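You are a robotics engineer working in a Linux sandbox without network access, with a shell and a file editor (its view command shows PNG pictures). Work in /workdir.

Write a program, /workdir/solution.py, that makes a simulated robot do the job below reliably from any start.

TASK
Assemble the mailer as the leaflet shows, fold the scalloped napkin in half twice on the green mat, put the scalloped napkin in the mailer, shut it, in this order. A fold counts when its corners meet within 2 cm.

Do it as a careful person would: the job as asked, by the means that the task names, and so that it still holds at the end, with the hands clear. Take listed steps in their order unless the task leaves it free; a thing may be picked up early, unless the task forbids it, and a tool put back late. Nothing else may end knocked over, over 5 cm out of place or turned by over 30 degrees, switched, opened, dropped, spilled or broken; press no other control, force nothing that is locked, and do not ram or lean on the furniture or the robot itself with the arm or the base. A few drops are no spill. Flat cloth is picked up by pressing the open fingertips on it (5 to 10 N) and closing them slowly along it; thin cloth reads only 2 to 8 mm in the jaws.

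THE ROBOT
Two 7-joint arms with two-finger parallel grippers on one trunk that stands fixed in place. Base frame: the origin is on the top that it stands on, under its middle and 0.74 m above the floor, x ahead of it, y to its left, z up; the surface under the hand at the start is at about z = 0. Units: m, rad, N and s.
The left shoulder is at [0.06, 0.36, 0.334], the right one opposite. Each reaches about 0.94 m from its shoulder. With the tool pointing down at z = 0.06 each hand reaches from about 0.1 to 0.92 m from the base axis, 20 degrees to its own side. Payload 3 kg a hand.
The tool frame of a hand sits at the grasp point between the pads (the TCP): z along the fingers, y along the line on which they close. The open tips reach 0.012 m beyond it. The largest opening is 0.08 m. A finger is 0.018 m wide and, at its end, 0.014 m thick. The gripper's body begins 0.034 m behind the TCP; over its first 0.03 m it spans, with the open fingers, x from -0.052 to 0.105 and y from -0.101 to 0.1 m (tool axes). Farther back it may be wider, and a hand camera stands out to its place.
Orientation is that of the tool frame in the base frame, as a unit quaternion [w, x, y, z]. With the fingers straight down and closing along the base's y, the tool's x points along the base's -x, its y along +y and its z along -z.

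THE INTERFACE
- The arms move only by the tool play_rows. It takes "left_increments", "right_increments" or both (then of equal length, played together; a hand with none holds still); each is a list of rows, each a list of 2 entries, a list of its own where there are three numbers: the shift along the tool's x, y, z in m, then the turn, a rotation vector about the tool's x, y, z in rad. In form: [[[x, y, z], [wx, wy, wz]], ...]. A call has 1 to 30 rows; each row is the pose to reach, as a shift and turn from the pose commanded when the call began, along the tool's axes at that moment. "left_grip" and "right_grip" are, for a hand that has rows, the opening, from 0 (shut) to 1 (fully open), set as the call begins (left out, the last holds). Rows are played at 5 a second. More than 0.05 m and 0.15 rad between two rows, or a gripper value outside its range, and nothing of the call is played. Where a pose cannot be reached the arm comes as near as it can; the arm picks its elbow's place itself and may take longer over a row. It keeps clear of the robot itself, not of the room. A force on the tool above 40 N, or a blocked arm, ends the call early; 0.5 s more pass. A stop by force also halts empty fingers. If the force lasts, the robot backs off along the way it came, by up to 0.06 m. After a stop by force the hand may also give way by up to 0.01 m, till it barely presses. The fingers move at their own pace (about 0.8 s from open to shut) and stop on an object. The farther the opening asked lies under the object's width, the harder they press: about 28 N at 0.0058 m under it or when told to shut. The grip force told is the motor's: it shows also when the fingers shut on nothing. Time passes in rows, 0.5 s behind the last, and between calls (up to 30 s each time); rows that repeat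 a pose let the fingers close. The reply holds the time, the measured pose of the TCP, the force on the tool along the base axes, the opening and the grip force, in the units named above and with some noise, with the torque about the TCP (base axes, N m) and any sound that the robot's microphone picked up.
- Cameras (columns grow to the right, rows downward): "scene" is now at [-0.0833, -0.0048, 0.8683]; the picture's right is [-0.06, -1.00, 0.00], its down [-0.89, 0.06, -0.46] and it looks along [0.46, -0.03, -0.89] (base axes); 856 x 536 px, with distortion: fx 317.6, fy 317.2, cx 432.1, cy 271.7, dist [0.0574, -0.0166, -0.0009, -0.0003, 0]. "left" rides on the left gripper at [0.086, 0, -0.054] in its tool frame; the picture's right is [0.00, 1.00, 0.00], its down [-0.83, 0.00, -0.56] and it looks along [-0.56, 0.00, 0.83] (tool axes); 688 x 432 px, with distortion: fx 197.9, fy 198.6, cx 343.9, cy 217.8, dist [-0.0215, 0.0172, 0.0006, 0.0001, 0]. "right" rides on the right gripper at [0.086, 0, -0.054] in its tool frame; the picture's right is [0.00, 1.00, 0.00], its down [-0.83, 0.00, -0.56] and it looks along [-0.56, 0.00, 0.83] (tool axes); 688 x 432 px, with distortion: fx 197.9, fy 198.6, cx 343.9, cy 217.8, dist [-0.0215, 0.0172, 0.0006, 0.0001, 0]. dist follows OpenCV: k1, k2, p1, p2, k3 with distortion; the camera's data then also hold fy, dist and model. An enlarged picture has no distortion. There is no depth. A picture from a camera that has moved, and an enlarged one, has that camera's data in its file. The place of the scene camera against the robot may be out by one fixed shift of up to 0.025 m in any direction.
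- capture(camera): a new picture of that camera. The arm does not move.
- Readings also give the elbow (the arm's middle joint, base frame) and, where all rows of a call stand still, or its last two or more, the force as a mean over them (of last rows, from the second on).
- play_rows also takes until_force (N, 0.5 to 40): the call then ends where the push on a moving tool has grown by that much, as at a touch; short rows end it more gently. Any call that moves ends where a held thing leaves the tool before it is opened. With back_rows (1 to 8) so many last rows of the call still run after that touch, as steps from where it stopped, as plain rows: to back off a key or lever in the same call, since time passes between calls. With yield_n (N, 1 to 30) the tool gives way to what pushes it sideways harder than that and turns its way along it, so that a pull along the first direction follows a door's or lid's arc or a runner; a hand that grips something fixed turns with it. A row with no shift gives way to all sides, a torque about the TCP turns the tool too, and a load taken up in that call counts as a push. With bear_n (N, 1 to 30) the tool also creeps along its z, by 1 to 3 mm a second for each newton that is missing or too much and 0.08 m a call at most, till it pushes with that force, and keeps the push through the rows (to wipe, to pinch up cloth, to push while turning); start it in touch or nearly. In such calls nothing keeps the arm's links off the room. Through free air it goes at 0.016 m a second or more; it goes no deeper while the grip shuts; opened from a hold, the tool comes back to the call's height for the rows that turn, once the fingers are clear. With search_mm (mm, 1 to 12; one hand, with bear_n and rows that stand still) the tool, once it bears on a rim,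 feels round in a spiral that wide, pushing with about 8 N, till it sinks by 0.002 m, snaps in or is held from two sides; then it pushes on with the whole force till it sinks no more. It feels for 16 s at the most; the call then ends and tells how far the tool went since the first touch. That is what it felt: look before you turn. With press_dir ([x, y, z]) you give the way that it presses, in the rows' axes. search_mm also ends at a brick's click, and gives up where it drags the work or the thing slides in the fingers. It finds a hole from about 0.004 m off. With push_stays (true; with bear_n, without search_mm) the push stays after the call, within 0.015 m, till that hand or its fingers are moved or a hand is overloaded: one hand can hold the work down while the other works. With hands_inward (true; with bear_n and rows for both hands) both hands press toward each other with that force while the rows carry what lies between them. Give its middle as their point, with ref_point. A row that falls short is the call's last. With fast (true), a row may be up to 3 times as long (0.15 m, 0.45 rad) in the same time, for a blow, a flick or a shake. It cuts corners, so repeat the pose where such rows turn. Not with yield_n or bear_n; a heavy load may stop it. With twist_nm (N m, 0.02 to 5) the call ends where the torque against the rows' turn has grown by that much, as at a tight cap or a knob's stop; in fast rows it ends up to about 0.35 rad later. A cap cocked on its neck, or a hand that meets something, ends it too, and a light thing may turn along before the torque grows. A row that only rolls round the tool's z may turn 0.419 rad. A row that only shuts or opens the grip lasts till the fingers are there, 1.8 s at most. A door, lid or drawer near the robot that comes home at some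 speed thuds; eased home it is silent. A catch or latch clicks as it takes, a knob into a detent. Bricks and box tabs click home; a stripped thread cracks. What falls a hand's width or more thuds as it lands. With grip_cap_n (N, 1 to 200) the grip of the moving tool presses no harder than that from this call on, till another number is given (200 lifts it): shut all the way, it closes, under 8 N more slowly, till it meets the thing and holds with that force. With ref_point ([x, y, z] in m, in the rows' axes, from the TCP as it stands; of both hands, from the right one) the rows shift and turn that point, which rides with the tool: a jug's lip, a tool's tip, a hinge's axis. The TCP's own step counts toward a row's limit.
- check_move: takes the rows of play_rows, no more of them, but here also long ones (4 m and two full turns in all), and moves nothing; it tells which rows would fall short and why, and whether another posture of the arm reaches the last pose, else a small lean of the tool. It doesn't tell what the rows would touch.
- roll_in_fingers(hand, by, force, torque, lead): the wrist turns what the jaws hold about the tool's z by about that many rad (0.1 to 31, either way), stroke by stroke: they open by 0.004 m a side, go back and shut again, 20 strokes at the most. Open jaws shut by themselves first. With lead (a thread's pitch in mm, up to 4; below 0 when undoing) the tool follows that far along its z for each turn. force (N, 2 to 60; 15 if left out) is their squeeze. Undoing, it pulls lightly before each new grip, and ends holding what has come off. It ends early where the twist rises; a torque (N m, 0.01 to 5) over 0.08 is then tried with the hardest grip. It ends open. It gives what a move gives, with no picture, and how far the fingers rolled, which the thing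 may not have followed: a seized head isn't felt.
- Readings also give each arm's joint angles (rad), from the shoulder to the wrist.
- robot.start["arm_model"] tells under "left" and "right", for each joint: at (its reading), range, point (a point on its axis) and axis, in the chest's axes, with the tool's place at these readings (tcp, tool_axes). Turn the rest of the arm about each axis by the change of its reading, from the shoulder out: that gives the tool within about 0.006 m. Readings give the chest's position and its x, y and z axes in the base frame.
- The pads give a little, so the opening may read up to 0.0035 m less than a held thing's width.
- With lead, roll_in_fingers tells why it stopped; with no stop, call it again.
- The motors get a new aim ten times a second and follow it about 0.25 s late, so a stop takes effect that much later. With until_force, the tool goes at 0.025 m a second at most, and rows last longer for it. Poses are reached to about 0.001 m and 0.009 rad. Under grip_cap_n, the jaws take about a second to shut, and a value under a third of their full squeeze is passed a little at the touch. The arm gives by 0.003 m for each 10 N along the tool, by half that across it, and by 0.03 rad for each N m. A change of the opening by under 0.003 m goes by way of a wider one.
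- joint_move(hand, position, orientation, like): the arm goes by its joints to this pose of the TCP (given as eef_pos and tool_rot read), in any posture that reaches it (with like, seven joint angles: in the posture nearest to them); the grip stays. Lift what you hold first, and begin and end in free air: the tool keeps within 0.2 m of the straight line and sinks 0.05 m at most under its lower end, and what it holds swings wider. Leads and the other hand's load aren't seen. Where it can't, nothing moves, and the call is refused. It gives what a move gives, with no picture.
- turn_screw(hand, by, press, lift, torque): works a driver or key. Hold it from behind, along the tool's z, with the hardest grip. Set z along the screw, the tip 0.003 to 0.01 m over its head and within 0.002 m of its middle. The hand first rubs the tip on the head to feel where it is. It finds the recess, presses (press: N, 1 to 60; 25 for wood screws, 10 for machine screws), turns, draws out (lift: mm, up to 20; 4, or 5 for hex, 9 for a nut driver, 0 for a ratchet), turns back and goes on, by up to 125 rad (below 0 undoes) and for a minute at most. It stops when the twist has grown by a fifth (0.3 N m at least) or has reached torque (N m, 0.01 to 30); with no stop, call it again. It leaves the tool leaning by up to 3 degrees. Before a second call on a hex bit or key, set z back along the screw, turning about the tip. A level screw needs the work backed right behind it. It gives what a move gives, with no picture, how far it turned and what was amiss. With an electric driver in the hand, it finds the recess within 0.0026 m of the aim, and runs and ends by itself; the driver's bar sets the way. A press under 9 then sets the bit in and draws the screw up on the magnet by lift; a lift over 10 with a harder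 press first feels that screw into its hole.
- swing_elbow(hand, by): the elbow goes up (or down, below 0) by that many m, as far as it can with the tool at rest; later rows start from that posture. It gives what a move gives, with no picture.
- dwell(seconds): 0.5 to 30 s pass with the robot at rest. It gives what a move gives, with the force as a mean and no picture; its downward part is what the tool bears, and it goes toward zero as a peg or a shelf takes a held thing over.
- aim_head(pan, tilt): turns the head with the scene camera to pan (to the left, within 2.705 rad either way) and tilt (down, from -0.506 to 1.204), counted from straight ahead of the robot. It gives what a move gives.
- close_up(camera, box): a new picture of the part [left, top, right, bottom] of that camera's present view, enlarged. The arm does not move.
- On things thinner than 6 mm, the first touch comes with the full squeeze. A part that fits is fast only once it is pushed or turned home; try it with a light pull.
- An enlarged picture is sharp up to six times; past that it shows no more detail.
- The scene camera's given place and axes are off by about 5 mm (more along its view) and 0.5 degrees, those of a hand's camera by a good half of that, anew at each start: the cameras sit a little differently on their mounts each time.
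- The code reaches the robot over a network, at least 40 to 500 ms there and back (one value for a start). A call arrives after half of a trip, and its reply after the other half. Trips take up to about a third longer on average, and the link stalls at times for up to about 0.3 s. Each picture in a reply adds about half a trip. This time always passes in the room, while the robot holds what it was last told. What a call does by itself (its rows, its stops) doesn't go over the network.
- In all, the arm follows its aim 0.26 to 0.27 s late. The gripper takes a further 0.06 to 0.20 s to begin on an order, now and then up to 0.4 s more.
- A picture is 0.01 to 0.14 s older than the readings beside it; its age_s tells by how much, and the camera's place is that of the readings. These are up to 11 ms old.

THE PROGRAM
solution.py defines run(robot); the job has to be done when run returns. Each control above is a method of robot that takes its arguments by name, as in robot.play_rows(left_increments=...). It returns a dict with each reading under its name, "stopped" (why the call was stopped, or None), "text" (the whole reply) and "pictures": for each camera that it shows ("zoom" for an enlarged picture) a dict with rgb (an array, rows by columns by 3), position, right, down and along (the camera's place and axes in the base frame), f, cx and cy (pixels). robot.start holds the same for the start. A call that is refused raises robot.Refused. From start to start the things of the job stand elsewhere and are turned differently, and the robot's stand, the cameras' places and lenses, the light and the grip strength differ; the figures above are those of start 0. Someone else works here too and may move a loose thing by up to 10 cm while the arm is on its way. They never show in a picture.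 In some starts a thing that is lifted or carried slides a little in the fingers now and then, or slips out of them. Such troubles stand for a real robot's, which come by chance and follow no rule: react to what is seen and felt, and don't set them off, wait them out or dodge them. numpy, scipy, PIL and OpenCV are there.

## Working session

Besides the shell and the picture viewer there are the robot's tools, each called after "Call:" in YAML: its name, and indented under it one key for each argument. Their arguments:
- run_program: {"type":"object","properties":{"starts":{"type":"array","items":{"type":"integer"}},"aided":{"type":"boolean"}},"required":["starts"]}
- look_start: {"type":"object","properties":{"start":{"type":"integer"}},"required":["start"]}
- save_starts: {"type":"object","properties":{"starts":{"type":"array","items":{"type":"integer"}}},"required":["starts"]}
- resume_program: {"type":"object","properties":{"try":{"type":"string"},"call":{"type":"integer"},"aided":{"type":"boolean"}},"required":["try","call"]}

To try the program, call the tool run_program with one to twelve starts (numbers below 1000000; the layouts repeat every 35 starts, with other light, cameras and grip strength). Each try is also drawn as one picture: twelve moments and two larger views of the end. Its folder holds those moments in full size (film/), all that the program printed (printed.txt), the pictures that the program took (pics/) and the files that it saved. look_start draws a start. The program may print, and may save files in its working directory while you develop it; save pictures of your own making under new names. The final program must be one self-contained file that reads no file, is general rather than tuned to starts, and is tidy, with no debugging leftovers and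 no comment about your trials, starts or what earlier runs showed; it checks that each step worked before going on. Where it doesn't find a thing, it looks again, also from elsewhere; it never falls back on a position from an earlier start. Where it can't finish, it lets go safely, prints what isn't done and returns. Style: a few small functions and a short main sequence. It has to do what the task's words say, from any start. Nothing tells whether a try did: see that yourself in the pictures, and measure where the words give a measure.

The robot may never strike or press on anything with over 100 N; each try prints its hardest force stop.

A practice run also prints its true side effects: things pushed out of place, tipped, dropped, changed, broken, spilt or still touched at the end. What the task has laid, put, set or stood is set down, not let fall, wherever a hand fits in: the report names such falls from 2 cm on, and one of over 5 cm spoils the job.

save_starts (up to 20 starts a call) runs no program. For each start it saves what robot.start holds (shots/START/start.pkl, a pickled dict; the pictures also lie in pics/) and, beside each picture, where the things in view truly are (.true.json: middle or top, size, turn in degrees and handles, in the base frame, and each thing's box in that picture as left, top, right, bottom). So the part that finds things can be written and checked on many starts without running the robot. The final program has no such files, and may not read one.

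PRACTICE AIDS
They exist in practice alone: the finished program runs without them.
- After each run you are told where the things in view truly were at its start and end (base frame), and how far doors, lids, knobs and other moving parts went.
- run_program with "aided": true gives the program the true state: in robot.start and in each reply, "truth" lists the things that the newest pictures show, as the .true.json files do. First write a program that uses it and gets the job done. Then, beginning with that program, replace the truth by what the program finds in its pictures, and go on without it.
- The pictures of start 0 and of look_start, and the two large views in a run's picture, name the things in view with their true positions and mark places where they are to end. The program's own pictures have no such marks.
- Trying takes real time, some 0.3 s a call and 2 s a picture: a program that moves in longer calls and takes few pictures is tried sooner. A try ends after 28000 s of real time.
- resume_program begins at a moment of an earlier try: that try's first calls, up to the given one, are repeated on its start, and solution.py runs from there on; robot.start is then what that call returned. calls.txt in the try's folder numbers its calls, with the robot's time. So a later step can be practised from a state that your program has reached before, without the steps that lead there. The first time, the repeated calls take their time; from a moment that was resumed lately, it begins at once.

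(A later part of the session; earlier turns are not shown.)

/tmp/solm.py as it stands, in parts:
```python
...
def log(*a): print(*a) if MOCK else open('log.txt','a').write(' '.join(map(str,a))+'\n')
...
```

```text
truly, at the end (base frame, m): mailer middle [0.377, -0.26, 0.002], turned -81.0 degrees; green mat top [0.32, 0.03, 0.003], turned -90.0 degrees; mailer inside top [0.381, -0.259, 0.003], turned -81.0 degrees; round seal middle [0.387, 0.325, 0.05], turned -90.0 degrees; seal block middle [0.415, 0.325, 0.025], turned -90.0 degrees; mailer right wall top middle [0.392, -0.354, 0.05], turned to 80.2 degrees (shut 90.0, open 0.0); mailer right lid wing middle [0.388, -0.347, 0.035], turned to 88.4 degrees (shut 90.0, open 0.0); mailer right outer wall middle [0.393, -0.357, 0.026], turned to 89.5 degrees (shut 90.0, open 0.0); mailer right inner wall middle [0.392, -0.35, 0.027], turned to 98.8 degrees (shut 90.0, open 0.0); mailer right front ear middle [0.343, -0.362, 0.028], turned to 89.9 degrees (shut 90.0, open 0.0); teal hemmed napkin middle [0.244, 0.336, 0.002], its own corners [[0.179, 0.393, 0.001], [0.178, 0.388, 0.002], [0.183, 0.389, 0.003], [0.184, 0.391, 0.003]], 27% lying open; purple hemmed napkin middle [0.404, 0.481, 0.002], its own corners [[0.341, 0.541, 0.001], [0.34, 0.535, 0.002], [0.345, 0.536, 0.003], [0.346, 0.538, 0.003]], 27% lying open; mailer lid middle [0.379, -0.259, 0.052], turned to 89.8 degrees (shut 90.0, open 0.0); mailer tuck flap middle [0.277, -0.277, 0.047], turned to 23.3 degrees (shut 90.0, open 0.0); green hemmed napkin middle [0.239, 0.496, 0.002], its own corners [[0.181, 0.56, 0.001], [0.179, 0.554, 0.002], [0.184, 0.555, 0.003], [0.185, 0.557, 0.003]], 27% lying open; mailer back wall middle [0.463, -0.245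, 0.026], turned to 88.4 degrees (shut 90.0, open 0.0)
truly, parts that move: mailer right back ear turns from 90 (shut) to 0 (open) degrees: 0 at the start, 0 to 160.1 on the way, 89.7 at the end; mailer right lid wing turns from 90 (shut) to 0 (open) degrees: 0 at the start, -0.4 to 104.4 on the way, 88.4 at the end; mailer right wall top turns from 90 (shut) to 0 (open) degrees: 0 at the start, -0.2 to 97 on the way, 80.2 at the end; mailer right outer wall turns from 90 (shut) to 0 (open) degrees: 0 at the start, -0.3 to 91.5 on the way, 89.5 at the end; mailer right inner wall turns from 90 (shut) to 0 (open) degrees: 0 at the start, 0 to 109.6 on the way, 98.8 at the end; mailer back wall turns from 90 (shut) to 0 (open) degrees: -0 at the start, -0 to 134.1 on the way, 88.4 at the end; mailer left back ear turns from 90 (shut) to 0 (open) degrees: 0 at the start, -0.1 to 157.6 on the way, 89.7 at the end; mailer left lid wing turns from 90 (shut) to 0 (open) degrees: 0 at the start, 0 to 105.6 on the way, 88.4 at the end
mat err [ 1. -1.] leaflet [-14.   4.] skew [17.089 -3.685  2.55 ] 32s
raise_front_[102] raise_back_w[143] crease_back_[189] fold_ears[242] fold_ears[277] close the side walls: a move was stopped: stopped in row 3 (left hand): the force on the tool passed its limit at 47 N (the readings are from after the stop); the commanded pose is now the measured one
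RESCUE30 close_side[309,340] close_side[389] fold_wing[423] fold_wing[471] fold_tuck[488] 

#528 size[248,248] spread[2,1] yaw2 true[[-243,247],[-246,2],[0,-2],[3,243]] span348 rw1.7 l!!!w0.0 l!!w0.1 lw0.1 lw0.0 l!!w0.0 l!!!!w0.0 l!!!w0.0 l!!w1.5 
#647 size[121,250] spread[3,15] yaw1 true[[3,240],[-28,7],[-6,3],[-16,246]] span243 r!w2.5 
#674 size[133,129] spread[4,-5] yaw4 true[[-6,7],[-37,17],[-17,4],[-26,-1]] span33 
#676 size[132,129] spread[5,-5] yaw3 true[[-5,9],[-36,19],[-16,5],[-24,1]] span33 rw3.5 RESCUE45 #709 packed [[179,-502,13],[158,-482,4],[170,-502,10],[157,-504,18]] span 30
RESCUE49 shut_lid[734]  1236s
stops #65 carry_blank:17 #322 close_side:30 #327 close_side:29 #329 close_side:29 #550 touch:6 #551 gather:11 #552 gather:11 #561 touch:6 #562 gather:11 #593 touch:6 #595 gather:11 #605 touch:6 #606 gather:11 #607 gather:11 #608 gather:11 #617 touch:6 #618 gather:11 #619 gather:11 #630 touch:6 #631 gather:11 #662 gather:11

start 92: the program ran to its end; ended at 1034 s after 643 calls; force stops 7, the hardest at 45 N; side effects: none; picture: runs/070_start92/film.png
truly, at the start (base frame, m): mailer middle [0.241, -0.179, 0.002], turned -144.0 degrees; scalloped napkin middle [0.366, 0.279, 0.003], its own corners [[0.238, 0.4, 0.004], [0.243, 0.156, 0.004], [0.49, 0.16, 0.004], [0.484, 0.405, 0.004]], 100% lying open; green mat top [0.37, 0.28, 0.003], turned -90.0 degrees; mailer inside top [0.244, -0.182, 0.003], turned -144.0 degrees; mailer leaflet middle [0.637, 0.283, 0.133], turned -89.0 degrees; round seal middle [0.437, 0.575, 0.05], turned -90.0 degrees; mailer left back ear middle [0.414, -0.188, 0.002], turned to 0.0 degrees (shut 90.0, open 0.0); seal block middle [0.465, 0.575, 0.025], turned -90.0 degrees; mailer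 left inner wall middle [0.384, -0.075, 0.002], turned to 0.0 degrees (shut 90.0, open 0.0); mailer left lid wing middle [0.458, -0.299, 0.002], turned to 0.0 degrees (shut 90.0, open 0.0); mailer left wall top middle [0.362, -0.091, 0.002], turned to 0.0 degrees (shut 90.0, open 0.0); mailer left outer wall middle [0.34, -0.107, 0.002], turned to 0.0 degrees (shut 90.0, open 0.0)
truly, at the end (base frame, m): mailer middle [0.37, -0.009, 0.002], turned -80.0 degrees; green mat top [0.37, 0.28, 0.003], turned -90.0 degrees; mailer inside top [0.374, -0.008, 0.003], turned -80.0 degrees; round seal middle [0.437, 0.575, 0.05], turned -90.0 degrees; seal block middle [0.465, 0.575, 0.025], turned -90.0 degrees; teal hemmed napkin middle [0.295, 0.585, 0.002], its own corners [[0.229, 0.643, 0.001], [0.228, 0.638, 0.002], [0.233, 0.638, 0.003], [0.234, 0.641, 0.003]], 27% lying open; mailer right wall top middle [0.386, -0.103, 0.05], turned to 79.6 degrees (shut 90.0, open 0.0); mailer right outer wall middle [0.387, -0.106, 0.026], turned to 89.5 degrees (shut 90.0, open 0.0); mailer right inner wall middle [0.386, -0.099, 0.027], turned to 99.4 degrees (shut 90.0, open 0.0); mailer right lid wing middle [0.382, -0.096, 0.03], turned to 88.6 degrees (shut 90.0, open 0.0); purple hemmed napkin middle [0.455, 0.73, 0.002], its own corners [[0.391, 0.791, 0.001], [0.39, 0.785, 0.002], [0.395, 0.786, 0.003], [0.396, 0.788, 0.003]], 27% lying open; mailer right front ear middle [0.337, -0.111, 0.028], turned to 89.8 degrees (shut 90.0, open 0.0); green hemmed napkin middle [0.29, 0.746, 0.002], its own corners [[0.231, 0.81, 0.001], [0.229, 0.804, 0.002], [0.234, 0.805, 0.003], [0.235, 0.807, 0.003]], 27% lying open; mailer lid middle [0.372, -0.009, 0.048], turned to 91.9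 degrees (shut 90.0, open 0.0); mailer back wall middle [0.455, 0.006, 0.026], turned to 89.2 degrees (shut 90.0, open 0.0); mailer leaflet middle [0.637, 0.283, 0.133], turned -89.0 degrees
truly, parts that move: mailer left back ear turns from 90 (shut) to 0 (open) degrees: 0 at the start, -1.1 to 163.3 on the way, 89.7 at the end; mailer left inner wall turns from 90 (shut) to 0 (open) degrees: 0 at the start, 0 to 109.7 on the way, 99.3 at the end; mailer left lid wing turns from 90 (shut) to 0 (open) degrees: 0 at the start, 0 to 105.1 on the way, 88.6 at the end; mailer left wall top turns from 90 (shut) to 0 (open) degrees: 0 at the start, 0 to 98.4 on the way, 79.7 at the end; mailer left outer wall turns from 90 (shut) to 0 (open) degrees: 0 at the start, 0 to 93.9 on the way, 89.5 at the end; mailer left front ear turns from 90 (shut) to 0 (open) degrees: -0 at the start, -0 to 158 on the way, 89.8 at the end; mailer back wall turns from 90 (shut) to 0 (open) degrees: -0 at the start, -0 to 137.8 on the way, 89.2 at the end; mailer front wall turns from 90 (shut) to 0 (open) degrees: 0 at the start, 0 to 100.3 on the way, 84.9 at the end
mat err [3. 1.] leaflet [-4.  1.] skew [20.65  -4.074 10.261] 24s
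raise_front_[50] raise_back_w[89] crease_back_[135] fold_ears[177] fold the ears in: a move was stopped: stopped in row 4 (left hand): the force on the tool passed its limit at 40 N (the readings are from after the stop); the commanded pose is now the measured one
fold the ears in: a move was stopped: stopped in row 4 (left hand): the force on the tool passed its limit at 40 N (the readings are from after the stop); the commanded pose is now the measured one
fold_ears[220,254,281] close_side[306] close_side[350] fold_wing[385] fold_wing[415] fold_tuck[438] 

#464 size[248,248] spread[2,1] yaw2 true[[-241,245],[-246,1],[1,-6],[5,239]] span348 rw1.5 lw1.6 
#501 size[119,251] spread[1,3] yaw4 true[[5,242],[1,-3],[1,-4],[1,241]] span245 lw7.4 lw2.8 
#548 size[128,127] spread[2,3] yaw2 true[[-3,0],[-5,1],[-5,-3],[-6,-3]] span4 
#553 size[130,128] spread[4,4] yaw2 true[[-5,2],[-8,3],[-8,-1],[-9,-1]] span4 rw3.3 #581 packed [[215,-469,11],[209,-469,4],[208,-473,5],[212,-470,9]] span 10
RESCUE45 shut_lid[600]  1033s
stops #237 fold_ear:19 #240 fold_ear:20 #242 fold_ear:20 #265 fold_ear:19 #268 fold_ear:20 #270 fold_ear:20 #317 close_side:27

start 96: the program ran to its end; ended at 1051 s after 672 calls; force stops 3, the hardest at 65 N; side effects: none; picture: runs/070_start96/film.png
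truly, at the start (base frame, m): mailer middle [0.448, -0.249, 0.002], turned 131.0 degrees; scalloped napkin middle [0.316, 0.129, 0.003], its own corners [[0.188, 0.25, 0.004], [0.193, 0.006, 0.004], [0.44, 0.01, 0.004], [0.434, 0.255, 0.004]], 100% lying open; green mat top [0.32, 0.13, 0.003], turned -90.0 degrees; mailer inside top [0.445, -0.251, 0.003], turned 131.0 degrees; mailer leaflet middle [0.593, 0.17, 0.133], turned -88.0 degrees; mailer front wall middle [0.531, -0.176, 0.002], turned to 0.0 degrees (shut 90.0, open 0.0); mailer left outer wall middle [0.529, -0.341, 0.002], turned to 0.0 degrees (shut 90.0, open 0.0); mailer left front ear middle [0.618, -0.277, 0.002], turned to -0.0 degrees (shut 90.0, open 0.0); mailer left wall top middle [0.547, -0.361, 0.002], turned to 0.0 degrees (shut 90.0, open 0.0); mailer left inner wall middle [0.564, -0.381, 0.002], turned to 0.0 degrees (shut 90.0, open 0.0); mailer back wall middle [0.365, -0.322, 0.002], turned to -0.0 degrees (shut 90.0, open 0.0); mailer left back ear middle [0.454, -0.421, 0.002], turned to 0.0 degrees (shut 90.0, open 0.0); mailer right outer wall middle [0.367, -0.157, 0.002], turned to 0.0 degrees (shut 90.0, open 0.0); mailer right front ear middle [0.442, -0.076, 0.002], turned to -0.0 degrees (shut 90.0, open 0.0); mailer right wall top middle [0.349, -0.136, 0.002], turned to 0.0 degrees (shut 90.0, open 0.0); mailer right inner wall middle [0.331, -0.116, 0.002], turned to 0.0 degrees (shut 90.0, open 0.0)
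truly, at the end (base frame, m): mailer middle [0.342, -0.189, 0.002], turned -81.0 degrees; green mat top [0.32, 0.13, 0.003], turned -90.0 degrees; mailer inside top [0.346, -0.188, 0.003], turned -81.0 degrees; round seal middle [0.387, 0.425, 0.05], turned -90.0 degrees; seal block middle [0.415, 0.425, 0.025], turned -90.0 degrees; mailer right wall top middle [0.357, -0.283, 0.05], turned to 80.1 degrees (shut 90.0, open 0.0); mailer right lid wing middle [0.352, -0.276, 0.035], turned to 88.4 degrees (shut 90.0, open 0.0); mailer right outer wall middle [0.358, -0.286, 0.026], turned to 89.5 degrees (shut 90.0, open 0.0); mailer right inner wall middle [0.356, -0.279, 0.027], turned to 98.9 degrees (shut 90.0, open 0.0); mailer right front ear middle [0.308, -0.291, 0.028], turned to 89.8 degrees (shut 90.0, open 0.0); teal hemmed napkin middle [0.245, 0.435, 0.002], its own corners [[0.179, 0.493, 0.001], [0.178, 0.488, 0.002], [0.183, 0.488, 0.003], [0.184, 0.491, 0.003]], 27% lying open; purple hemmed napkin middle [0.405, 0.58, 0.002], its own corners [[0.341, 0.641, 0.001], [0.34, 0.635, 0.002], [0.345, 0.636, 0.003], [0.346, 0.638, 0.003]], 27% lying open; mailer lid middle [0.344, -0.189, 0.052], turned to 89.2 degrees (shut 90.0, open 0.0); mailer back wall middle [0.428, -0.175, 0.026], turned to 89.0 degrees (shut 90.0, open 0.0); mailer tuck flap middle [0.242, -0.206, 0.047], turned to 23.1 degrees (shut 90.0, open 0.0); green hemmed napkin middle [0.24, 0.596, 0.002], its own corners [[0.181, 0.66, 0.001], [0.179, 0.654, 0.002], [0.184, 0.655, 0.003], [0.185, 0.657, 0.003]], 27% lying open
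truly, parts that move: mailer front wall turns from 90 (shut) to 0 (open) degrees: 0 at the start, 0 to 104.2 on the way, 84.9 at the end; mailer left outer wall turns from 90 (shut) to 0 (open) degrees: 0 at the start, 0 to 93.8 on the way, 89.5 at the end; mailer left front ear turns from 90 (shut) to 0 (open) degrees: -0 at the start, -0 to 154.5 on the way, 89.7 at the end; mailer left wall top turns from 90 (shut) to 0 (open) degrees: 0 at the start, 0 to 98.5 on the way, 79.8 at the end; mailer left inner wall turns from 90 (shut) to 0 (open) degrees: 0 at the start, 0 to 108.9 on the way, 99.2 at the end; mailer back wall turns from 90 (shut) to 0 (open) degrees: -0 at the start, -0 to 137.7 on the way, 89 at the end; mailer left back ear turns from 90 (shut) to 0 (open) degrees: 0 at the start, -1 to 157.2 on the way, 89.7 at the end; mailer right outer wall turns from 90 (shut) to 0 (open) degrees: 0 at the start, -1 to 91.5 on the way, 89.5 at the end
mat err [3. 1.] leaflet [-10.   0.] skew [-21.028   9.45   14.614] 28s
raise the front wall: play_rows was refused: row 1 steps farther than a row can; nothing moved
raise the front wall: play_rows was refused: row 1 steps farther than a row can; nothing moved
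raise_front_[128] raise_back_w[174] crease_back_[224] fold_ears[266] fold_ears[308] close_side[339] close_side[383] fold_wing[421] fold_wing[449] fold_tuck[466] 

#506 size[248,247] spread[2,2] yaw1 true[[-244,244],[-246,0],[1,-3],[2,243]] span348 rw1.5 lw1.5 
#542 size[125,249] spread[2,1] yaw1 true[[-2,245],[-5,0],[0,-2],[0,244]] span246 rw2.7 
#569 size[134,137] spread[14,8] yaw-5 true[[0,19],[-3,5],[2,1],[-3,5]] span18 
#571 size[134,136] spread[13,8] yaw-5 true[[-1,17],[-4,4],[2,0],[-4,4]] span18 rw3.1 #602 packed [[215,-491,13],[197,-505,4],[199,-512,5],[196,-507,9]] span 28
RESCUE50 shut_lid[630]  1051s
stops #39 carry_blank:17 #85 carry_blank:8 #105 carry_blank:8

start 99: the program ran to its end; ended at 1035 s after 575 calls; force stops 2, the hardest at 54 N; side effects: none; picture: runs/070_start99/film.png
truly, at the start (base frame, m): mailer middle [0.335, -0.288, 0.002], turned 144.0 degrees; scalloped napkin middle [0.366, 0.129, 0.003], its own corners [[0.238, 0.25, 0.004], [0.243, 0.006, 0.004], [0.49, 0.01, 0.004], [0.484, 0.255, 0.004]], 100% lying open; green mat top [0.37, 0.13, 0.003], turned -90.0 degrees; mailer inside top [0.333, -0.291, 0.003], turned 144.0 degrees; mailer leaflet middle [0.629, 0.14, 0.133], turned -89.0 degrees; mailer left outer wall middle [0.434, -0.361, 0.002], turned to 0.0 degrees (shut 90.0, open 0.0); mailer left front ear middle [0.508, -0.28, 0.002], turned to -0.0 degrees (shut 90.0, open 0.0); mailer left wall top middle [0.456, -0.377, 0.002], turned to 0.0 degrees (shut 90.0, open 0.0); mailer left inner wall middle [0.478, -0.393, 0.002], turned to 0.0 degrees (shut 90.0, open 0.0); mailer front wall middle [0.401, -0.199, 0.002], turned to 0.0 degrees (shut 90.0, open 0.0); mailer left back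 ear middle [0.378, -0.456, 0.002], turned to 0.0 degrees (shut 90.0, open 0.0); mailer back wall middle [0.27, -0.377, 0.002], turned to -0.0 degrees (shut 90.0, open 0.0); mailer right outer wall middle [0.237, -0.215, 0.002], turned to 0.0 degrees (shut 90.0, open 0.0); mailer right front ear middle [0.293, -0.121, 0.002], turned to -0.0 degrees (shut 90.0, open 0.0); mailer right wall top middle [0.215, -0.199, 0.002], turned to 0.0 degrees (shut 90.0, open 0.0); mailer left lid wing middle [0.286, -0.531, 0.002], turned to 0.0 degrees (shut 90.0, open 0.0)
truly, at the end (base frame, m): mailer middle [0.369, -0.25, 0.002], turned -82.0 degrees; green mat top [0.37, 0.13, 0.003], turned -90.0 degrees; mailer inside top [0.373, -0.25, 0.003], turned -82.0 degrees; round seal middle [0.437, 0.425, 0.05], turned -90.0 degrees; mailer right wall top middle [0.382, -0.345, 0.05], turned to 80.4 degrees (shut 90.0, open 0.0); mailer right lid wing middle [0.377, -0.337, 0.03], turned to 88.6 degrees (shut 90.0, open 0.0); mailer right outer wall middle [0.383, -0.348, 0.026], turned to 89.5 degrees (shut 90.0, open 0.0); mailer right inner wall middle [0.382, -0.341, 0.027], turned to 98.6 degrees (shut 90.0, open 0.0); seal block middle [0.465, 0.425, 0.025], turned -90.0 degrees; mailer right front ear middle [0.335, -0.351, 0.025], turned to 89.7 degrees (shut 90.0, open 0.0); mailer lid middle [0.37, -0.25, 0.048], turned to 90.5 degrees (shut 90.0, open 0.0); teal hemmed napkin middle [0.295, 0.435, 0.002], its own corners [[0.229, 0.493, 0.001], [0.228, 0.488, 0.002], [0.233, 0.488, 0.003], [0.234, 0.491, 0.003]], 27% lying open; mailer back wall middle [0.455, -0.238, 0.026], turned to 90.5 degrees (shut 90.0, open 0.0); mailer tuck flap middle [0.286, -0.262, 0.026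], turned to 88.8 degrees (shut 90.0, open 0.0); mailer front wall middle [0.283, -0.262, 0.025], turned to 89.0 degrees (shut 90.0, open 0.0); purple hemmed napkin middle [0.455, 0.58, 0.002], its own corners [[0.391, 0.641, 0.001], [0.39, 0.635, 0.002], [0.395, 0.636, 0.003], [0.396, 0.638, 0.003]], 27% lying open
truly, parts that move: mailer left outer wall turns from 90 (shut) to 0 (open) degrees: 0 at the start, 0 to 94.1 on the way, 89.5 at the end; mailer left front ear turns from 90 (shut) to 0 (open) degrees: -0 at the start, -0.4 to 158.8 on the way, 89.7 at the end; mailer left wall top turns from 90 (shut) to 0 (open) degrees: 0 at the start, 0 to 98.2 on the way, 82.5 at the end; mailer left inner wall turns from 90 (shut) to 0 (open) degrees: 0 at the start, 0 to 109.5 on the way, 96.6 at the end; mailer front wall turns from 90 (shut) to 0 (open) degrees: 0 at the start, 0 to 101.5 on the way, 89 at the end; mailer left back ear turns from 90 (shut) to 0 (open) degrees: 0 at the start, -1 to 160.8 on the way, 89.7 at the end; mailer back wall turns from 90 (shut) to 0 (open) degrees: -0 at the start, -0 to 137.7 on the way, 90.5 at the end; mailer right outer wall turns from 90 (shut) to 0 (open) degrees: 0 at the start, -0.1 to 91.4 on the way, 89.5 at the end
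mat err [1. 1.] leaflet [2. 2.] skew [ 9.284 11.115  7.25 ] 31s
raise_front_[52] raise_back_w[90] crease_back_[133] fold_ears[175] fold_ears[217] close_side[242] close_side[288] fold_wing[326] fold_wing[356] fold_tuck[379] 

#408 size[250,247] spread[2,2] yaw2 true[[-243,245],[-247,1],[0,-4],[3,242]] span348 rw1.6 lw1.7 
#444 size[120,250] spread[2,5] yaw1 true[[1,249],[-1,5],[1,-1],[0,245]] span249 r!w2.7 
#473 size[126,140] spread[13,8] yaw-7 true[[-5,14],[-3,11],[-1,4],[-2,14]] span10 
#475 size[126,140] spread[13,8] yaw-7 true[[-5,14],[-3,11],[-1,4],[-2,14]] span10 rw3.7 #504 packed [[181,-474,10],[165,-473,4],[162,-481,5],[175,-475,8]] span 21
shut the lid: a move was stopped: stopped (right hand): the force on the tool passed its limit at 54 N (the readings are from after the stop); the commanded pose is now the measured one
shut_lid[531]  1034s
stops #255 close_side:30 #461 gather:11 #519 stand_clear:11

start 103: the program ran to its end; ended at 1259 s after 671 calls; force stops 2, the hardest at 40 N; side effects: none; picture: runs/070_start103/film.png
truly, at the start (base frame, m): mailer middle [0.234, -0.224, 0.002], turned -68.0 degrees; scalloped napkin middle [0.366, 0.179, 0.003], its own corners [[0.238, 0.3, 0.004], [0.243, 0.056, 0.004], [0.49, 0.06, 0.004], [0.484, 0.305, 0.004]], 100% lying open; green mat top [0.37, 0.18, 0.003], turned -90.0 degrees; mailer inside top [0.238, -0.222, 0.003], turned -68.0 degrees; mailer leaflet middle [0.634, 0.182, 0.133], turned -86.0 degrees; mailer right lid wing middle [0.482, -0.235, 0.002], turned to 0.0 degrees (shut 90.0, open 0.0); mailer tuck flap middle [0.534, -0.101, 0.002], turned to 0.0 degrees (shut 90.0, open 0.0); mailer lid middle [0.437, -0.14, 0.002], turned to 0.0 degrees (shut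 90.0, open 0.0); mailer right back ear middle [0.386, -0.306, 0.002], turned to 0.0 degrees (shut 90.0, open 0.0); mailer left lid wing middle [0.402, -0.042, 0.002], turned to 0.0 degrees (shut 90.0, open 0.0); round seal middle [0.437, 0.475, 0.05], turned -90.0 degrees; seal block middle [0.465, 0.475, 0.025], turned -90.0 degrees; mailer back wall middle [0.336, -0.182, 0.002], turned to -0.0 degrees (shut 90.0, open 0.0); mailer right inner wall middle [0.301, -0.387, 0.002], turned to 0.0 degrees (shut 90.0, open 0.0); mailer right wall top middle [0.291, -0.363, 0.002], turned to 0.0 degrees (shut 90.0, open 0.0); mailer right outer wall middle [0.281, -0.337, 0.002], turned to 0.0 degrees (shut 90.0, open 0.0)
truly, at the end (base frame, m): mailer middle [0.401, -0.168, 0.002], turned -80.0 degrees; green mat top [0.37, 0.18, 0.003], turned -90.0 degrees; mailer inside top [0.405, -0.168, 0.003], turned -80.0 degrees; round seal middle [0.437, 0.475, 0.05], turned -90.0 degrees; mailer right wall top middle [0.417, -0.262, 0.05], turned to 80.3 degrees (shut 90.0, open 0.0); seal block middle [0.465, 0.475, 0.025], turned -90.0 degrees; mailer right outer wall middle [0.418, -0.266, 0.026], turned to 89.5 degrees (shut 90.0, open 0.0); mailer right lid wing middle [0.412, -0.255, 0.03], turned to 88.6 degrees (shut 90.0, open 0.0); mailer right front ear middle [0.368, -0.27, 0.028], turned to 89.8 degrees (shut 90.0, open 0.0); mailer right inner wall middle [0.417, -0.259, 0.027], turned to 98.8 degrees (shut 90.0, open 0.0); teal hemmed napkin middle [0.295, 0.485, 0.002], its own corners [[0.229, 0.543, 0.001], [0.228, 0.538, 0.002], [0.233, 0.538, 0.003], [0.234, 0.541, 0.003]], 27% lying open; mailer lid middle [0.403, -0.168, 0.047], turned to 91.2 degrees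 (shut 90.0, open 0.0); mailer tuck flap middle [0.319, -0.183, 0.025], turned to 87.9 degrees (shut 90.0, open 0.0); mailer front wall middle [0.314, -0.183, 0.025], turned to 84.9 degrees (shut 90.0, open 0.0); purple hemmed napkin middle [0.455, 0.63, 0.002], its own corners [[0.391, 0.691, 0.001], [0.39, 0.685, 0.002], [0.395, 0.686, 0.003], [0.396, 0.688, 0.003]], 27% lying open; mailer back wall middle [0.487, -0.154, 0.026], turned to 90.2 degrees (shut 90.0, open 0.0)
truly, parts that move: mailer right lid wing turns from 90 (shut) to 0 (open) degrees: 0 at the start, 0 to 105.6 on the way, 88.6 at the end; mailer tuck flap turns from 90 (shut) to 0 (open) degrees: 0 at the start, 0 to 99.6 on the way, 87.9 at the end; mailer lid turns from 90 (shut) to 0 (open) degrees: 0 at the start, -0.8 to 91.2 on the way, 91.2 at the end; mailer right back ear turns from 90 (shut) to 0 (open) degrees: 0 at the start, -4.6 to 159.9 on the way, 89.7 at the end; mailer left lid wing turns from 90 (shut) to 0 (open) degrees: 0 at the start, 0 to 105.1 on the way, 88.6 at the end; mailer back wall turns from 90 (shut) to 0 (open) degrees: -0 at the start, -0 to 137.6 on the way, 90.2 at the end; mailer right inner wall turns from 90 (shut) to 0 (open) degrees: 0 at the start, 0 to 109.1 on the way, 98.8 at the end; mailer right wall top turns from 90 (shut) to 0 (open) degrees: 0 at the start, -0.2 to 97.5 on the way, 80.3 at the end
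mat err [1. 1.] leaflet [-3. -2.] skew [ 16.304 -10.536  12.743] 28s
raise the front wall: a move was stopped: stopped in row 7 (left hand): the force on the tool passed its limit at 40 N (the readings are from after the stop); the commanded pose is now the measured one
RESCUE14 raise_front_[107,151] raise_back_w[190] crease_back_[233] fold_ears[275] RESCUE28 fold_ears[317] close_side[348] close_side[393] fold_wing[434] fold_wing[464] fold_tuck[481] 

#511 size[249,248] spread[2,1] yaw2 true[[-245,245],[-248,1],[-1,-3],[2,242]] span348 rw1.7 lw1.8 
#549 size[116,254] spread[2,2] yaw3 true[[-3,248],[1,2],[-3,-2],[1,242]] span250 rw2.8 
#576 size[130,141] spread[15,8] yaw-4 true[[-11,7],[1,6],[-2,-4],[-1,6]] span14 
#578 size[131,142] spread[16,9] yaw-5 true[[-10,9],[2,8],[-1,-2],[0,9]] span14 rw3.7 #607 packed [[194,-466,15],[201,-471,4],[189,-479,4],[199,-473,8]] span 18
shut_lid[626]  1258s
stops #41 carry_blank:17 #43 carry_blank:17
```

```bash
cd /workdir
cd /tmp/mock; for s in $(ls *.txt | sed 's/.txt//' | sort -n); do echo "## $s $(grep -E "FAILED|Error" $s.txt | cut -c1-100) $(grep -c 'blank \[' $s.txt) $(grep '^!' $s.txt | grep -v fold_by_ridge | awk '$4<-0.008||$5<-0.008{n=split($2,a,">"); print a[1]">"a[2],$3,$4,$5}' | sort -k1,1 -u | cut -c1-50 | tr '\n' ';')"; done; cd /workdir; for s in 70 71 72 74 76 78 84 90 92 96 99 103; do echo "## $s"; grep "   look" runs/070_start$s/log.txt | awk '{split($6,e,","); if (index($0,"{") || e[1]^2+e[2]^2>9 || $8<0.7) print}' | sed 's/  M=.*//; s/   look //; s/ cpu [0-9.]*//' | cut -c1-130; done
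```

```text
## 0  2 shut>approach r reach -0.012;
## 1  1 shut>shut_lid l pole -0.016;
## 2  2 
## 3  2 
## 4  1 
## 5  2 fold_wing> r reach -0.033;shut>approach r reach -0.018;
## 6  2 close_side> arms -0.014 [;make_room>move_box l pole -0.017;
## 7  1 shut>shut_lid l reach -0.021;
## 8  1 fold_wing> r reach -0.017;
## 9  1 fold_napkin>rest arms -0.022 [;
## 10  1 
## 11  1 fold_napkin>rest arms -0.021 [;place_blank>carry_blank r reach -0.014;
## 12  0 
## 13  1 shut>shut_lid l reach -0.021;
## 14  1 
## 15  1 
## 16  1 
## 17  1 shut>shut_lid l reach -0.021;
## 18  1 
## 19  1 
## 20  2 shut>shut_lid l pole -0.016;
## 21  1 
## 22  1 close_side> r rightwall -0.021;close_side>travel r rightwall -0.023;fold_napkin>look_at_napkin l pole -0.012;
## 23  1 
## 24  1 shut>shut_lid l pole -0.015;
## 25  1 
## 26  5 raise_front_wall> l leaflet -0.011;shut>shut_lid l reach -0.021;
## 27  0 fold_wing> r reach -0.017;
## 28  1 
## 29  1 shut>approach r reach -0.018;
## 30  2 
## 31  1 place_blank>carry_blank r reach -0.015;
## 32  1 
## 33  4 raise_front_wall> l reach -0.020;
## 34  5 fold_napkin>rest arms -0.022 [;place_blank>carry_blank r reach -0.015;
## 70
21 pics 3 err 0.9,-0.6,0.0 share 0.83 doubt 0.7 moved 1 {lf:(1,68)} 
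36 pics 3 err -0.6,-0.3,-0.0 share 0.84 doubt 0.6 moved 1 {lw:(59,47)}  
37 pics 3 err 0.1,0.1,0.3 share 0.90 doubt 0.7 moved 2 {lw:(58,49)}  
## 71
1 pics 3 err -4.1,0.7,0.2 share 0.98 doubt 3.6 moved 6   
17 pics 3 err 0.6,3.4,-0.3 share 0.92 doubt 0.8 moved 2   
23 pics 3 err -0.4,0.3,-0.6 share 0.69 doubt 0.7 moved 0   
42 pics 3 err -0.1,-0.9,-0.2 share 0.89 doubt 1.1 moved 3 {T:(87,102)}  
43 pics 3 err 0.0,0.0,-0.0 share 0.94 doubt 0.5 moved 1 {T:(87,102)}  
## 72
15 pics 3 err -0.3,1.0,-0.0 share 0.82 doubt 0.7 moved 0 {F:(82,93)}  
19 pics 3 err 0.4,4.2,0.1 share 0.88 doubt 0.7 moved 1   
22 pics 3 err 0.5,1.6,0.3 share 0.88 doubt 0.7 moved 1 {lf:(0,47)}  
41 pics 3 err 0.0,-3.1,0.3 share 0.86 doubt 0.7 moved 3   
## 74
## 76
1 pics 3 err -4.2,-0.6,0.1 share 0.95 doubt 3.7 moved 5   
## 78
20 pics 3 err 0.4,0.8,0.1 share 0.87 doubt 0.7 moved 1 {lf:(0,65)}  
24 pics 3 err -1.9,0.5,-0.1 share 0.68 doubt 0.7 moved 3   
34 pics 3 err -0.4,0.2,0.0 share 0.82 doubt 0.7 moved 1 {rw:(59,48)}  
40 pics 3 err -0.1,-0.3,0.0 share 0.95 doubt 0.6 moved 1 {lw:(87,63)}  
41 pics 3 err 0.3,-0.2,0.3 share 0.82 doubt 0.8 moved 2 {T:(87,111)}  
## 84
1 pics 3 err 2.0,-2.5,-0.2 share 0.98 doubt 3.6 moved 2   
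16 pics 3 err -1.8,4.1,0.3 share 0.87 doubt 0.8 moved 1 {lf:(1,23)}  
22 pics 3 err -0.2,-0.1,0.3 share 0.78 doubt 0.8 moved 2 {lt:(82,15),li:(97,53)}  
23 pics 3 err 0.2,0.0,0.3 share 0.78 doubt 0.7 moved 1 {lt:(80,43),li:(99,53)}  
24 pics 3 err -0.8,0.8,0.4 share 0.81 doubt 0.7 moved 1 {lt:(78,5),li:(101,53)}  
## 90
24 pics 3 err 1.3,3.8,0.2 share 0.90 doubt 0.8 moved 3  
30 pics 3 err 0.1,0.1,0.1 share 0.74 doubt 0.7 moved 18 {lo:(51,74),lt:(55,0),lw:(0,21)}  
42 pics 3 err -1.4,0.5,0.2 share 0.93 doubt 0.8 moved 1 {rw:(59,49)}  
45 pics 3 err 0.7,0.8,-0.1 share 0.93 doubt 0.6 moved 1 {rw:(59,35)}  
49 pics 3 err 0.8,-0.7,0.1 share 0.96 doubt 0.6 moved 3 {lw:(88,111)}  
## 92
45 pics 3 err 0.1,0.1,0.3 share 0.93 doubt 0.7 moved 3 {T:(87,110)}  
## 96
26 pics 3 err 0.5,5.4,0.2 share 0.87 doubt 0.7 moved 3   
33 pics 3 err 2.1,1.2,-0.6 share 0.69 doubt 0.6 moved 2   
34 pics 3 err -0.1,4.7,-0.3 share 0.77 doubt 0.9 moved 4  
50 pics 3 err 0.4,0.4,-0.3 share 0.98 doubt 0.6 moved 2 {lw:(87,108)}  
## 99
## 103
14 pics 9 err 0.8,0.1,0.3 share 0.48 doubt 0.4 moved 6 {lf:(0,23)}  
15 pics 9 err -0.7,0.9,0.1 share 0.57 doubt 0.4 moved 2 {rf:(0,14),lf:(0,17)} 
28 pics 3 err -0.3,2.3,0.3 share 0.91 doubt 0.7 moved 1 {lf:(1,44)} 
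```

```bash
cd /workdir && f(){ awk -v a=$2 -v b=$3 '/^#/{n=substr($1,2)+0} n>=a&&n<=b' runs/070_start$1/log.txt | sed 's/stopped in row \([0-9]*\) (\([a-z]*\) hand): the force on the tool passed its limit at \([0-9]*\) N.*/STOP r\1 \2 \3N/; s/close_side/cs/' | cut -c1-${4:-135}; }; echo "## 74"; f 74 245 302; echo "## 70"; f 70 272 290; echo "## 90"; f 90 316 331
```

```text
## 74
#245 405s stand_clear:11  
#246 406s stand_clear:11  
#247 409s slide_box:1  M=(429,-368,4,281,2) B=67 
   look 24 pics 3 err 1.3,1.1,0.3 share 0.87 doubt 0.8 moved 1 cpu 0.3   
== cs ('left', -1) [0.007] None []
-- cs('left', -1) at call 250
#251 411s hold_front_wall:2  M=(429,-368,3,281,1) 
#252 414s cs:19  
#253 415s cs:19  L[0,0,0] w0.0 
#254 417s cs:20  M=(429,-369,23,281,9) F=79 ro=5 
#255 419s cs:21  M=(429,-375,13,281,7) ro=1 lo=8 lt=11 li=10 L[2,11,2] w0.0 R[0,-10,-2] w2.8 
#256 421s cs:22  M=(429,-371,3,280,1) F=85 lo=16 L[0,6,2] w0.0 R[0,-7,2] w2.7 
#257 425s cs:23  M=(429,-368,3,281,1) lo=49 L[-1,3,2] w0.0 R[0,-2,1] w2.7 
#258 427s cs:24  M=(429,-368,2,281,1) lo=86 lt=7 li=6 L[0,2,0] w49.9 
#259 430s cs:25  M=(430,-370,3,280,1) B=71 lf=148 lb=111 lo=94 lt=46 li=12 L[1,4,1] w49.2 R[0,-5,0] w2.8 
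#260 431s cs:26  M=(430,-370,2,280,0) B=76 lb=113 lt=58 L[-2,5,6] w49.6 R[2,-5,-4] w2.8 
#261 433s cs:27  M=(430,-371,2,280,0) B=85 lf=118 lo=92 lt=82 li=10 L[-6,16,29] w31.9 R[2,-8,-8] w2.8 gap12
#262 434s cs:29  M=(429,-369,2,280,0) lt=84 L[2,-4,21] w37.0 R[2,-2,-3] w2.8 gap18
#263 440s cs:30  F=88 lb=109 lt=90 li=4 L[-1,3,24] w21.7 R[3,-1,-2] w3.0 gap16
#264 443s cs:32  F=85 lf=92 lb=98 lt=81 li=6 L[-1,2,1] w26.9 R[0,-2,-2] w2.7 gap16
#265 446s cs:29  M=(427,-366,2,281,0) lf=90 lb=90 lo=88 lt=98 li=53 L[1,-4,1] w28.2 R[0,4,-1] w2.8 gap17
#266 447s cs:30  M=(428,-367,2,281,0) lt=90 li=71 L[1,-1,2] w19.2 R[-2,1,-3] w2.8 gap22
#267 449s cs:32  M=(428,-366,2,281,0) li=65 L[1,-3,1] w27.9 R[0,2,-1] w2.8 gap18
#268 451s cs:29  lt=92 li=67 L[0,-2,1] w27.0 R[-1,2,-1] w2.8 gap18
#269 452s cs:30  M=(428,-367,2,281,0) lo=90 lt=75 li=94 L[1,1,3] w16.6 R[-1,-2,-2] w2.8 gap23
#270 454s cs:32  lo=88 lt=79 li=81 L[-1,-2,2] w27.4 R[0,2,0] w2.8 gap19
#271 456s cs:29  li=78 L[0,-3,1] w27.5 gap19
#272 457s cs:30  M=(428,-368,2,281,0) lo=91 lt=72 li=98 L[1,3,2] w14.1 R[0,-3,-2] w2.8 gap22
#273 459s cs:32  M=(428,-367,2,281,0) lo=88 lt=75 li=81 L[-1,-1,1] w27.6 R[0,2,-1] w2.8 gap19
#274 460s cs:29  M=(428,-367,2,281,1) lt=77 L[1,-2,0] w27.5 R[-1,2,0] w2.8 gap20
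#275 462s cs:30  M=(429,-368,2,281,0) lo=91 lt=70 li=101 L[0,2,3] w13.6 R[1,-3,-1] w2.8 gap23
#276 463s cs:32  M=(429,-367,2,281,0) lo=88 lt=74 li=86 L[-1,-2,1] w27.7 R[0,2,-1] w2.8 gap19
#277 464s cs:35  M=(429,-367,4,281,1) lb=87 lo=52 lt=54 li=53 gap15
   look 25 pics 3 err 2.4,1.3,-0.7 share 0.73 doubt 0.8 moved 2 cpu 1.2   
== cs ('left', -1) [0.007] None []
-- cs('left', -1) at call 280
#281 467s hold_front_wall:2  gap14
#282 469s cs:19  L[0,0,0] w0.0 gap14
#283 472s cs:19  B=78 
#284 473s cs:19  L[1,0,0] w0.0 
#285 475s cs:20  M=(428,-369,25,281,9) F=79 ro=5 
#286 476s cs:21  M=(428,-369,24,281,9) 
#287 479s cs:22  M=(429,-368,4,281,1) F=84 ro=1 
#288 483s cs:23  
#289 485s cs:24  L[1,-1,0] w50.4 
#290 487s cs:25  M=(430,-369,2,280,0) lb=90 lo=56 L[1,2,2] w50.7 R[0,-2,-2] w2.7 
#291 488s cs:26  M=(430,-370,3,280,1) lf=88 lb=93 lo=52 lt=79 li=36 L[-3,8,14] w50.9 R[0,-4,-1] w2.8 
#292 490s cs:27  M=(430,-370,2,280,1) F=86 B=86 lf=108 lb=109 lo=77 lt=94 li=11 L[-1,5,27] w36.9 R[3,-5,-1] w2.7 gap3
#293 491s cs:29  M=(430,-370,3,280,1) lf=101 lb=96 lo=68 lt=85 li=28 L[0,-2,25] w36.9 R[0,-4,1] w2.7 gap14
#294 493s cs:30  M=(430,-370,2,280,1) lf=115 lb=103 lo=88 lt=92 li=4 L[-1,2,27] w0.0 R[0,-5,-1] w2.8 gap16
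#295 494s click_home:2  L[-1,2,26] w0.0 R[0,-4,-1] w2.8 gap17
#296 496s click_home:6  lf=117 lo=90 li=1 L[0,1,31] w0.0 R[1,-5,-2] w2.8 gap15
#297 497s cs:32  M=(430,-370,3,280,1) lf=103 lb=91 lo=74 lt=95 li=11 L[0,0,26] w25.5 R[0,-4,1] w2.7 gap15
#298 498s cs:29  lf=93 lb=89 lo=72 lt=79 li=32 L[0,2,5] w27.6 R[1,-1,-1] w2.7 gap13 | STOP r3 left 46N
#299 500s cs:29  M=(430,-370,2,280,1) lf=90 lb=87 lo=69 li=34 L[0,2,5] w27.6 R[-1,-2,0] w2.7 gap13 | STOP r5 left 40N
#300 502s back_off:3  M=(431,-372,2,280,0) F=84 lt=72 li=38 L[0,1,2] w40.4 R[1,0,0] w39.9 gap12
#301 504s back_off:4  M=(431,-373,2,281,0) F=53 lo=50 lt=53 li=30 gap8
   look 26 pics 3 err 0.3,-0.3,-0.2 share 0.80 doubt 0.6 moved 4 cpu 0.4   
== cs ('left', -1) [0.011] None []
## 70
#272 450s cs:24  lo=86 lt=6 li=6 L[0,1,1] w50.1 R[0,-2,0] w2.8 
#273 453s cs:25  M=(431,-362,2,280,0) B=68 lf=147 lb=113 lo=94 lt=46 li=12 L[0,5,1] w49.5 R[0,-5,0] w2.9 
#274 454s cs:26  lb=116 lt=58 L[-2,4,6] w50.1 R[1,-6,-2] w2.9 
#275 456s cs:27  M=(431,-363,2,280,0) lf=115 lo=92 lt=82 li=10 L[-6,19,30] w32.1 R[4,-8,-5] w2.9 gap13
#276 457s cs:29  M=(430,-363,2,279,0) lb=114 lt=84 L[0,-2,24] w36.9 R[3,-5,-2] w2.9 gap18
#277 463s cs:30  M=(430,-361,2,279,0) F=87 lb=111 lt=91 li=3 L[0,1,26] w19.7 R[3,-2,-2] w2.8 gap17
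#278 466s cs:32  M=(429,-360,2,280,0) F=85 lf=93 lb=99 lt=80 li=6 L[0,2,2] w26.9 R[1,-2,-1] w2.9 gap18
#279 468s cs:29  M=(427,-357,2,281,0) B=88 lf=91 lb=92 lo=90 lt=99 li=54 L[1,-4,1] w27.9 R[0,3,0] w2.9 gap21
#280 470s cs:30  M=(428,-358,2,281,0) B=85 lb=90 lt=92 li=68 L[0,-1,3] w19.2 R[0,2,-3] w2.9 gap24
#281 472s cs:32  M=(427,-358,2,282,0) lo=88 li=64 L[0,-4,1] w27.7 R[0,3,0] w3.0 gap20
#282 474s cs:29  li=60 L[0,-3,1] w41.6 R[0,2,0] w3.0 gap23
#283 475s cs:30  lo=90 lt=75 li=94 L[2,-1,2] w15.9 R[-1,0,-3] w3.0 
#284 477s cs:32  lo=88 lt=78 li=84 L[0,-2,0] w27.1 R[-1,2,0] w3.0 gap21
#285 478s cs:29  lf=89 li=80 L[0,-2,0] w27.1 R[0,2,1] w3.0 gap22
#286 480s cs:30  M=(428,-359,2,281,0) lf=91 lo=90 lt=71 li=100 L[-1,2,2] w13.8 R[-1,-2,-1] w2.9 
#287 482s cs:32  M=(428,-358,2,281,0) lf=89 lo=88 lt=76 li=82 L[-1,-1,1] w27.5 gap20
#288 483s cs:29  M=(427,-358,2,282,0) li=84 L[2,-4,-1] w27.9 R[-1,2,1] w3.0 gap23
#289 484s cs:30  M=(428,-360,2,281,0) lo=90 lt=69 li=110 L[1,4,1] w10.0 R[-1,-4,0] w2.9 
#290 486s click_home:2  L[0,3,0] w9.1 R[-1,-2,0] w2.9 gap25
## 90
#316 512s cs:23  M=(400,-352,2,290,0) lo=48 L[-1,2,2] w0.0 R[0,-2,0] w2.4 
#317 514s cs:24  M=(399,-352,2,291,0) lo=86 lt=6 li=5 L[0,2,0] w50.0 R[0,-2,0] w2.4 
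#318 517s cs:25  M=(400,-353,2,290,0) B=70 lf=148 lb=112 lo=94 lt=46 li=12 L[-1,6,1] w49.5 R[1,-5,0] w2.4 
#319 518s cs:26  lb=114 lt=56 L[-1,4,7] w49.8 R[0,-4,-2] w2.4 
#320 520s cs:27  lf=111 lb=112 lo=92 lt=81 L[-6,11,27] w33.8 R[3,-6,-7] w2.4 gap16
#321 521s cs:29  M=(399,-352,2,290,0) F=86 lb=108 lo=89 lt=86 L[1,-6,20] w37.2 R[4,-1,-2] w2.8 gap21
#322 522s cs:30  M=(401,-355,2,290,0) lf=102 lb=103 lo=91 lt=79 li=4 L[-1,1,6] w0.1 R[0,-4,0] w2.3 gap24 | STOP r1 left 43N
#323 524s cs:30  lf=108 lt=87 li=0 L[-3,12,37] w2.5 R[5,-10,-3] w2.3 gap23
#324 526s cs:30  M=(400,-354,2,290,1) lt=90 L[0,4,33] w0.1 R[3,-8,-2] w2.3 gap19
#325 527s click_home:2  L[-1,4,33] w0.1 R[3,-8,-1] w2.3 gap19
#326 528s cs:32  M=(399,-353,2,290,1) lf=99 lb=95 lo=78 lt=98 li=5 L[0,2,32] w25.7 R[3,-6,0] w2.9 gap15
#327 529s cs:29  M=(400,-353,2,290,0) lf=92 lt=94 li=8 L[-1,0,3] w26.7 gap15 | STOP r3 left 47N
#328 531s cs:29  lt=98 li=3 L[-2,2,38] w26.7 R[2,0,0] w2.5 gap16
#329 532s cs:29  lf=90 lb=93 lo=80 lt=93 li=7 L[0,1,4] w27.2 R[0,-2,-1] w2.5 gap15 | STOP r3 left 47N
#330 534s back_off:3  F=84 lf=93 lo=84 lt=87 L[0,0,2] w40.1 R[0,-1,0] w39.5 gap15
#331 536s back_off:4  M=(408,-368,2,293,0) F=52 ro=0 lf=90 lb=90 lo=51 lt=55 li=1 R[1,1,-1] w39.5 gap6
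   look 30 pics 3 err 0.1,0.1,0.1 share 0.74 doubt 0.7 moved 18 cpu 3.5 {lo:(51,74),lt:(55,0),lw:(0,21)}  
== cs ('left', -1) [0.006] None []
```

```bash
cd /workdir && python3 - <<'E'
import re,glob
for d in sorted(glob.glob('runs/070_*')):
    out=[];cur=None; st={}
    for l in open(d+'/log.txt'):
        for k,v in re.findall(r' ([lr][a-z]|[FBLT])=(-?\d+)',l): st[k]=int(v)
        m=re.match(r"-- close_side\('(.)",l)
        if m: h=m.group(1); cur=[h+' B%d f%d b%d:'%(st.get('B',0),st.get(h+'f',0),st.get(h+'b',0))]; out.append(cur); continue
        if l.startswith('--'): cur=None
        if cur is None: continue
        w=re.search(h.upper()+r'\[(-?\d+),(-?\d+),(-?\d+)\] w([\d.]+)',l)
        if 'close_side:25' in l: cur.append('(f%d b%d)'%(st[h+'f'],st[h+'b']))
        if 'close_side:27' in l and w: cur.append('[Fz%s t%d i%d]'%(w.group(3),st[h+'t'],st[h+'i']))
        if 'close_side:30' in l and w: cur.append('%s/%s'%(w.group(4),w.group(3)))
        if 'click' in l.split('gap')[-1] and 'heard' in l: cur.append('CLICK')
        if 'stopped' in l: cur.append('!')
    print(d[9:],*[' '.join(c) for c in out],sep='\n   ')
E
```

```text
start103
   l B67 f90 b93: (f147 b110) [Fz30 t82 i11] 19.0/24 18.3/3 11.2/1 CLICK
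   r B85 f83 b92: (f106 b106) [Fz6 t94 i25] 14.7/2 17.2/2 13.2/2 9.8/1 CLICK
start70
   l B64 f90 b91: (f147 b113) [Fz30 t82 i10] 19.7/26 19.2/3 15.9/2 13.8/2 10.0/1 CLICK
   r B85 f82 b91: (f104 b104) [Fz7 t93 i26] 14.7/3 16.5/2 8.9/5 CLICK
start71
   l B69 f92 b94: (f147 b109) [Fz29 t82 i10] 18.6/26 19.8/3 16.8/3 13.5/1 9.3/1 CLICK
   r B84 f82 b92: (f106 b107) [Fz6 t94 i27] 15.4/3 17.5/2 9.2/2 CLICK
start72
   l B66 f90 b93: (f147 b109) [Fz31 t82 i10] 18.2/23 19.1/2 15.9/2 12.7/2 10.0/1 CLICK
   r B85 f82 b90: (f106 b106) [Fz6 t93 i27] 14.9/4 16.9/1 10.0/2 CLICK
start74
   l B67 f90 b92: (f148 b111) [Fz29 t82 i10] 21.7/24 19.2/2 16.6/3 14.1/2 13.6/3
   l B85 f90 b87: (f90 b90) [Fz27 t94 i11] 0.0/27 ! !
   l B76 f90 b87: (f90 b93) [Fz28 t81 i16] 0.0/27 ! !
start76
start78
   l B66 f90 b92: (f148 b111) [Fz3 t82 i9] ! [Fz6 t98 i18] [Fz6 t98 i22] 14.7/6 15.7/3 9.1/0 CLICK
   r B84 f82 b91: (f106 b106) [Fz5 t94 i28] 14.5/5 17.4/2 8.9/4 CLICK
start84
   l B66 f89 b93: (f147 b110) [Fz9 t75 i44] 13.9/5 9.1/7 9.0/1 CLICK 9.5/0 9.2/0
   l B85 f89 b89: (f89 b89) [Fz0 t83 i98] 8.9/0 9.2/1 9.1/-1 9.4/-1 9.0/0
   l B85 f89 b89: (f89 b89) [Fz0 t81 i100] 8.7/0 9.2/0 9.3/1 9.0/0 9.1/0
start90
   l B66 f90 b90: (f148 b112) [Fz27 t81 i12] 0.1/6 ! 2.5/37 0.1/33 ! !
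   l B75 f90 b90: (f90 b103) [Fz16 t90 i16] 13.4/8 9.1/6 CLICK
   r B86 f82 b90: (f106 b107) [Fz4 t95 i27] 14.7/4 9.2/7 CLICK
start92
   l B67 f91 b94: (f147 b109) [Fz4 t82 i9] ! [Fz7 t97 i16] [Fz6 t97 i22] 14.6/4 8.8/5 CLICK
   r B86 f82 b89: (f104 b104) [Fz5 t94 i25] 14.1/4 9.2/11 CLICK
start96
   l B67 f88 b90: (f146 b110) [Fz29 t81 i12] 16.5/24 18.5/2 8.9/4 CLICK
   r B85 f83 b90: (f106 b106) [Fz5 t93 i28] 14.5/5 15.0/2 9.4/3 CLICK
start99
   l B67 f92 b93: (f148 b110) [Fz27 t82 i9] 17.4/3 ! 17.9/27 13.7/26 19.3/4 9.2/4 CLICK
   r B85 f91 b91: (f105 b105) [Fz5 t93 i27] 15.2/4 18.4/2 9.0/4 CLICK
```

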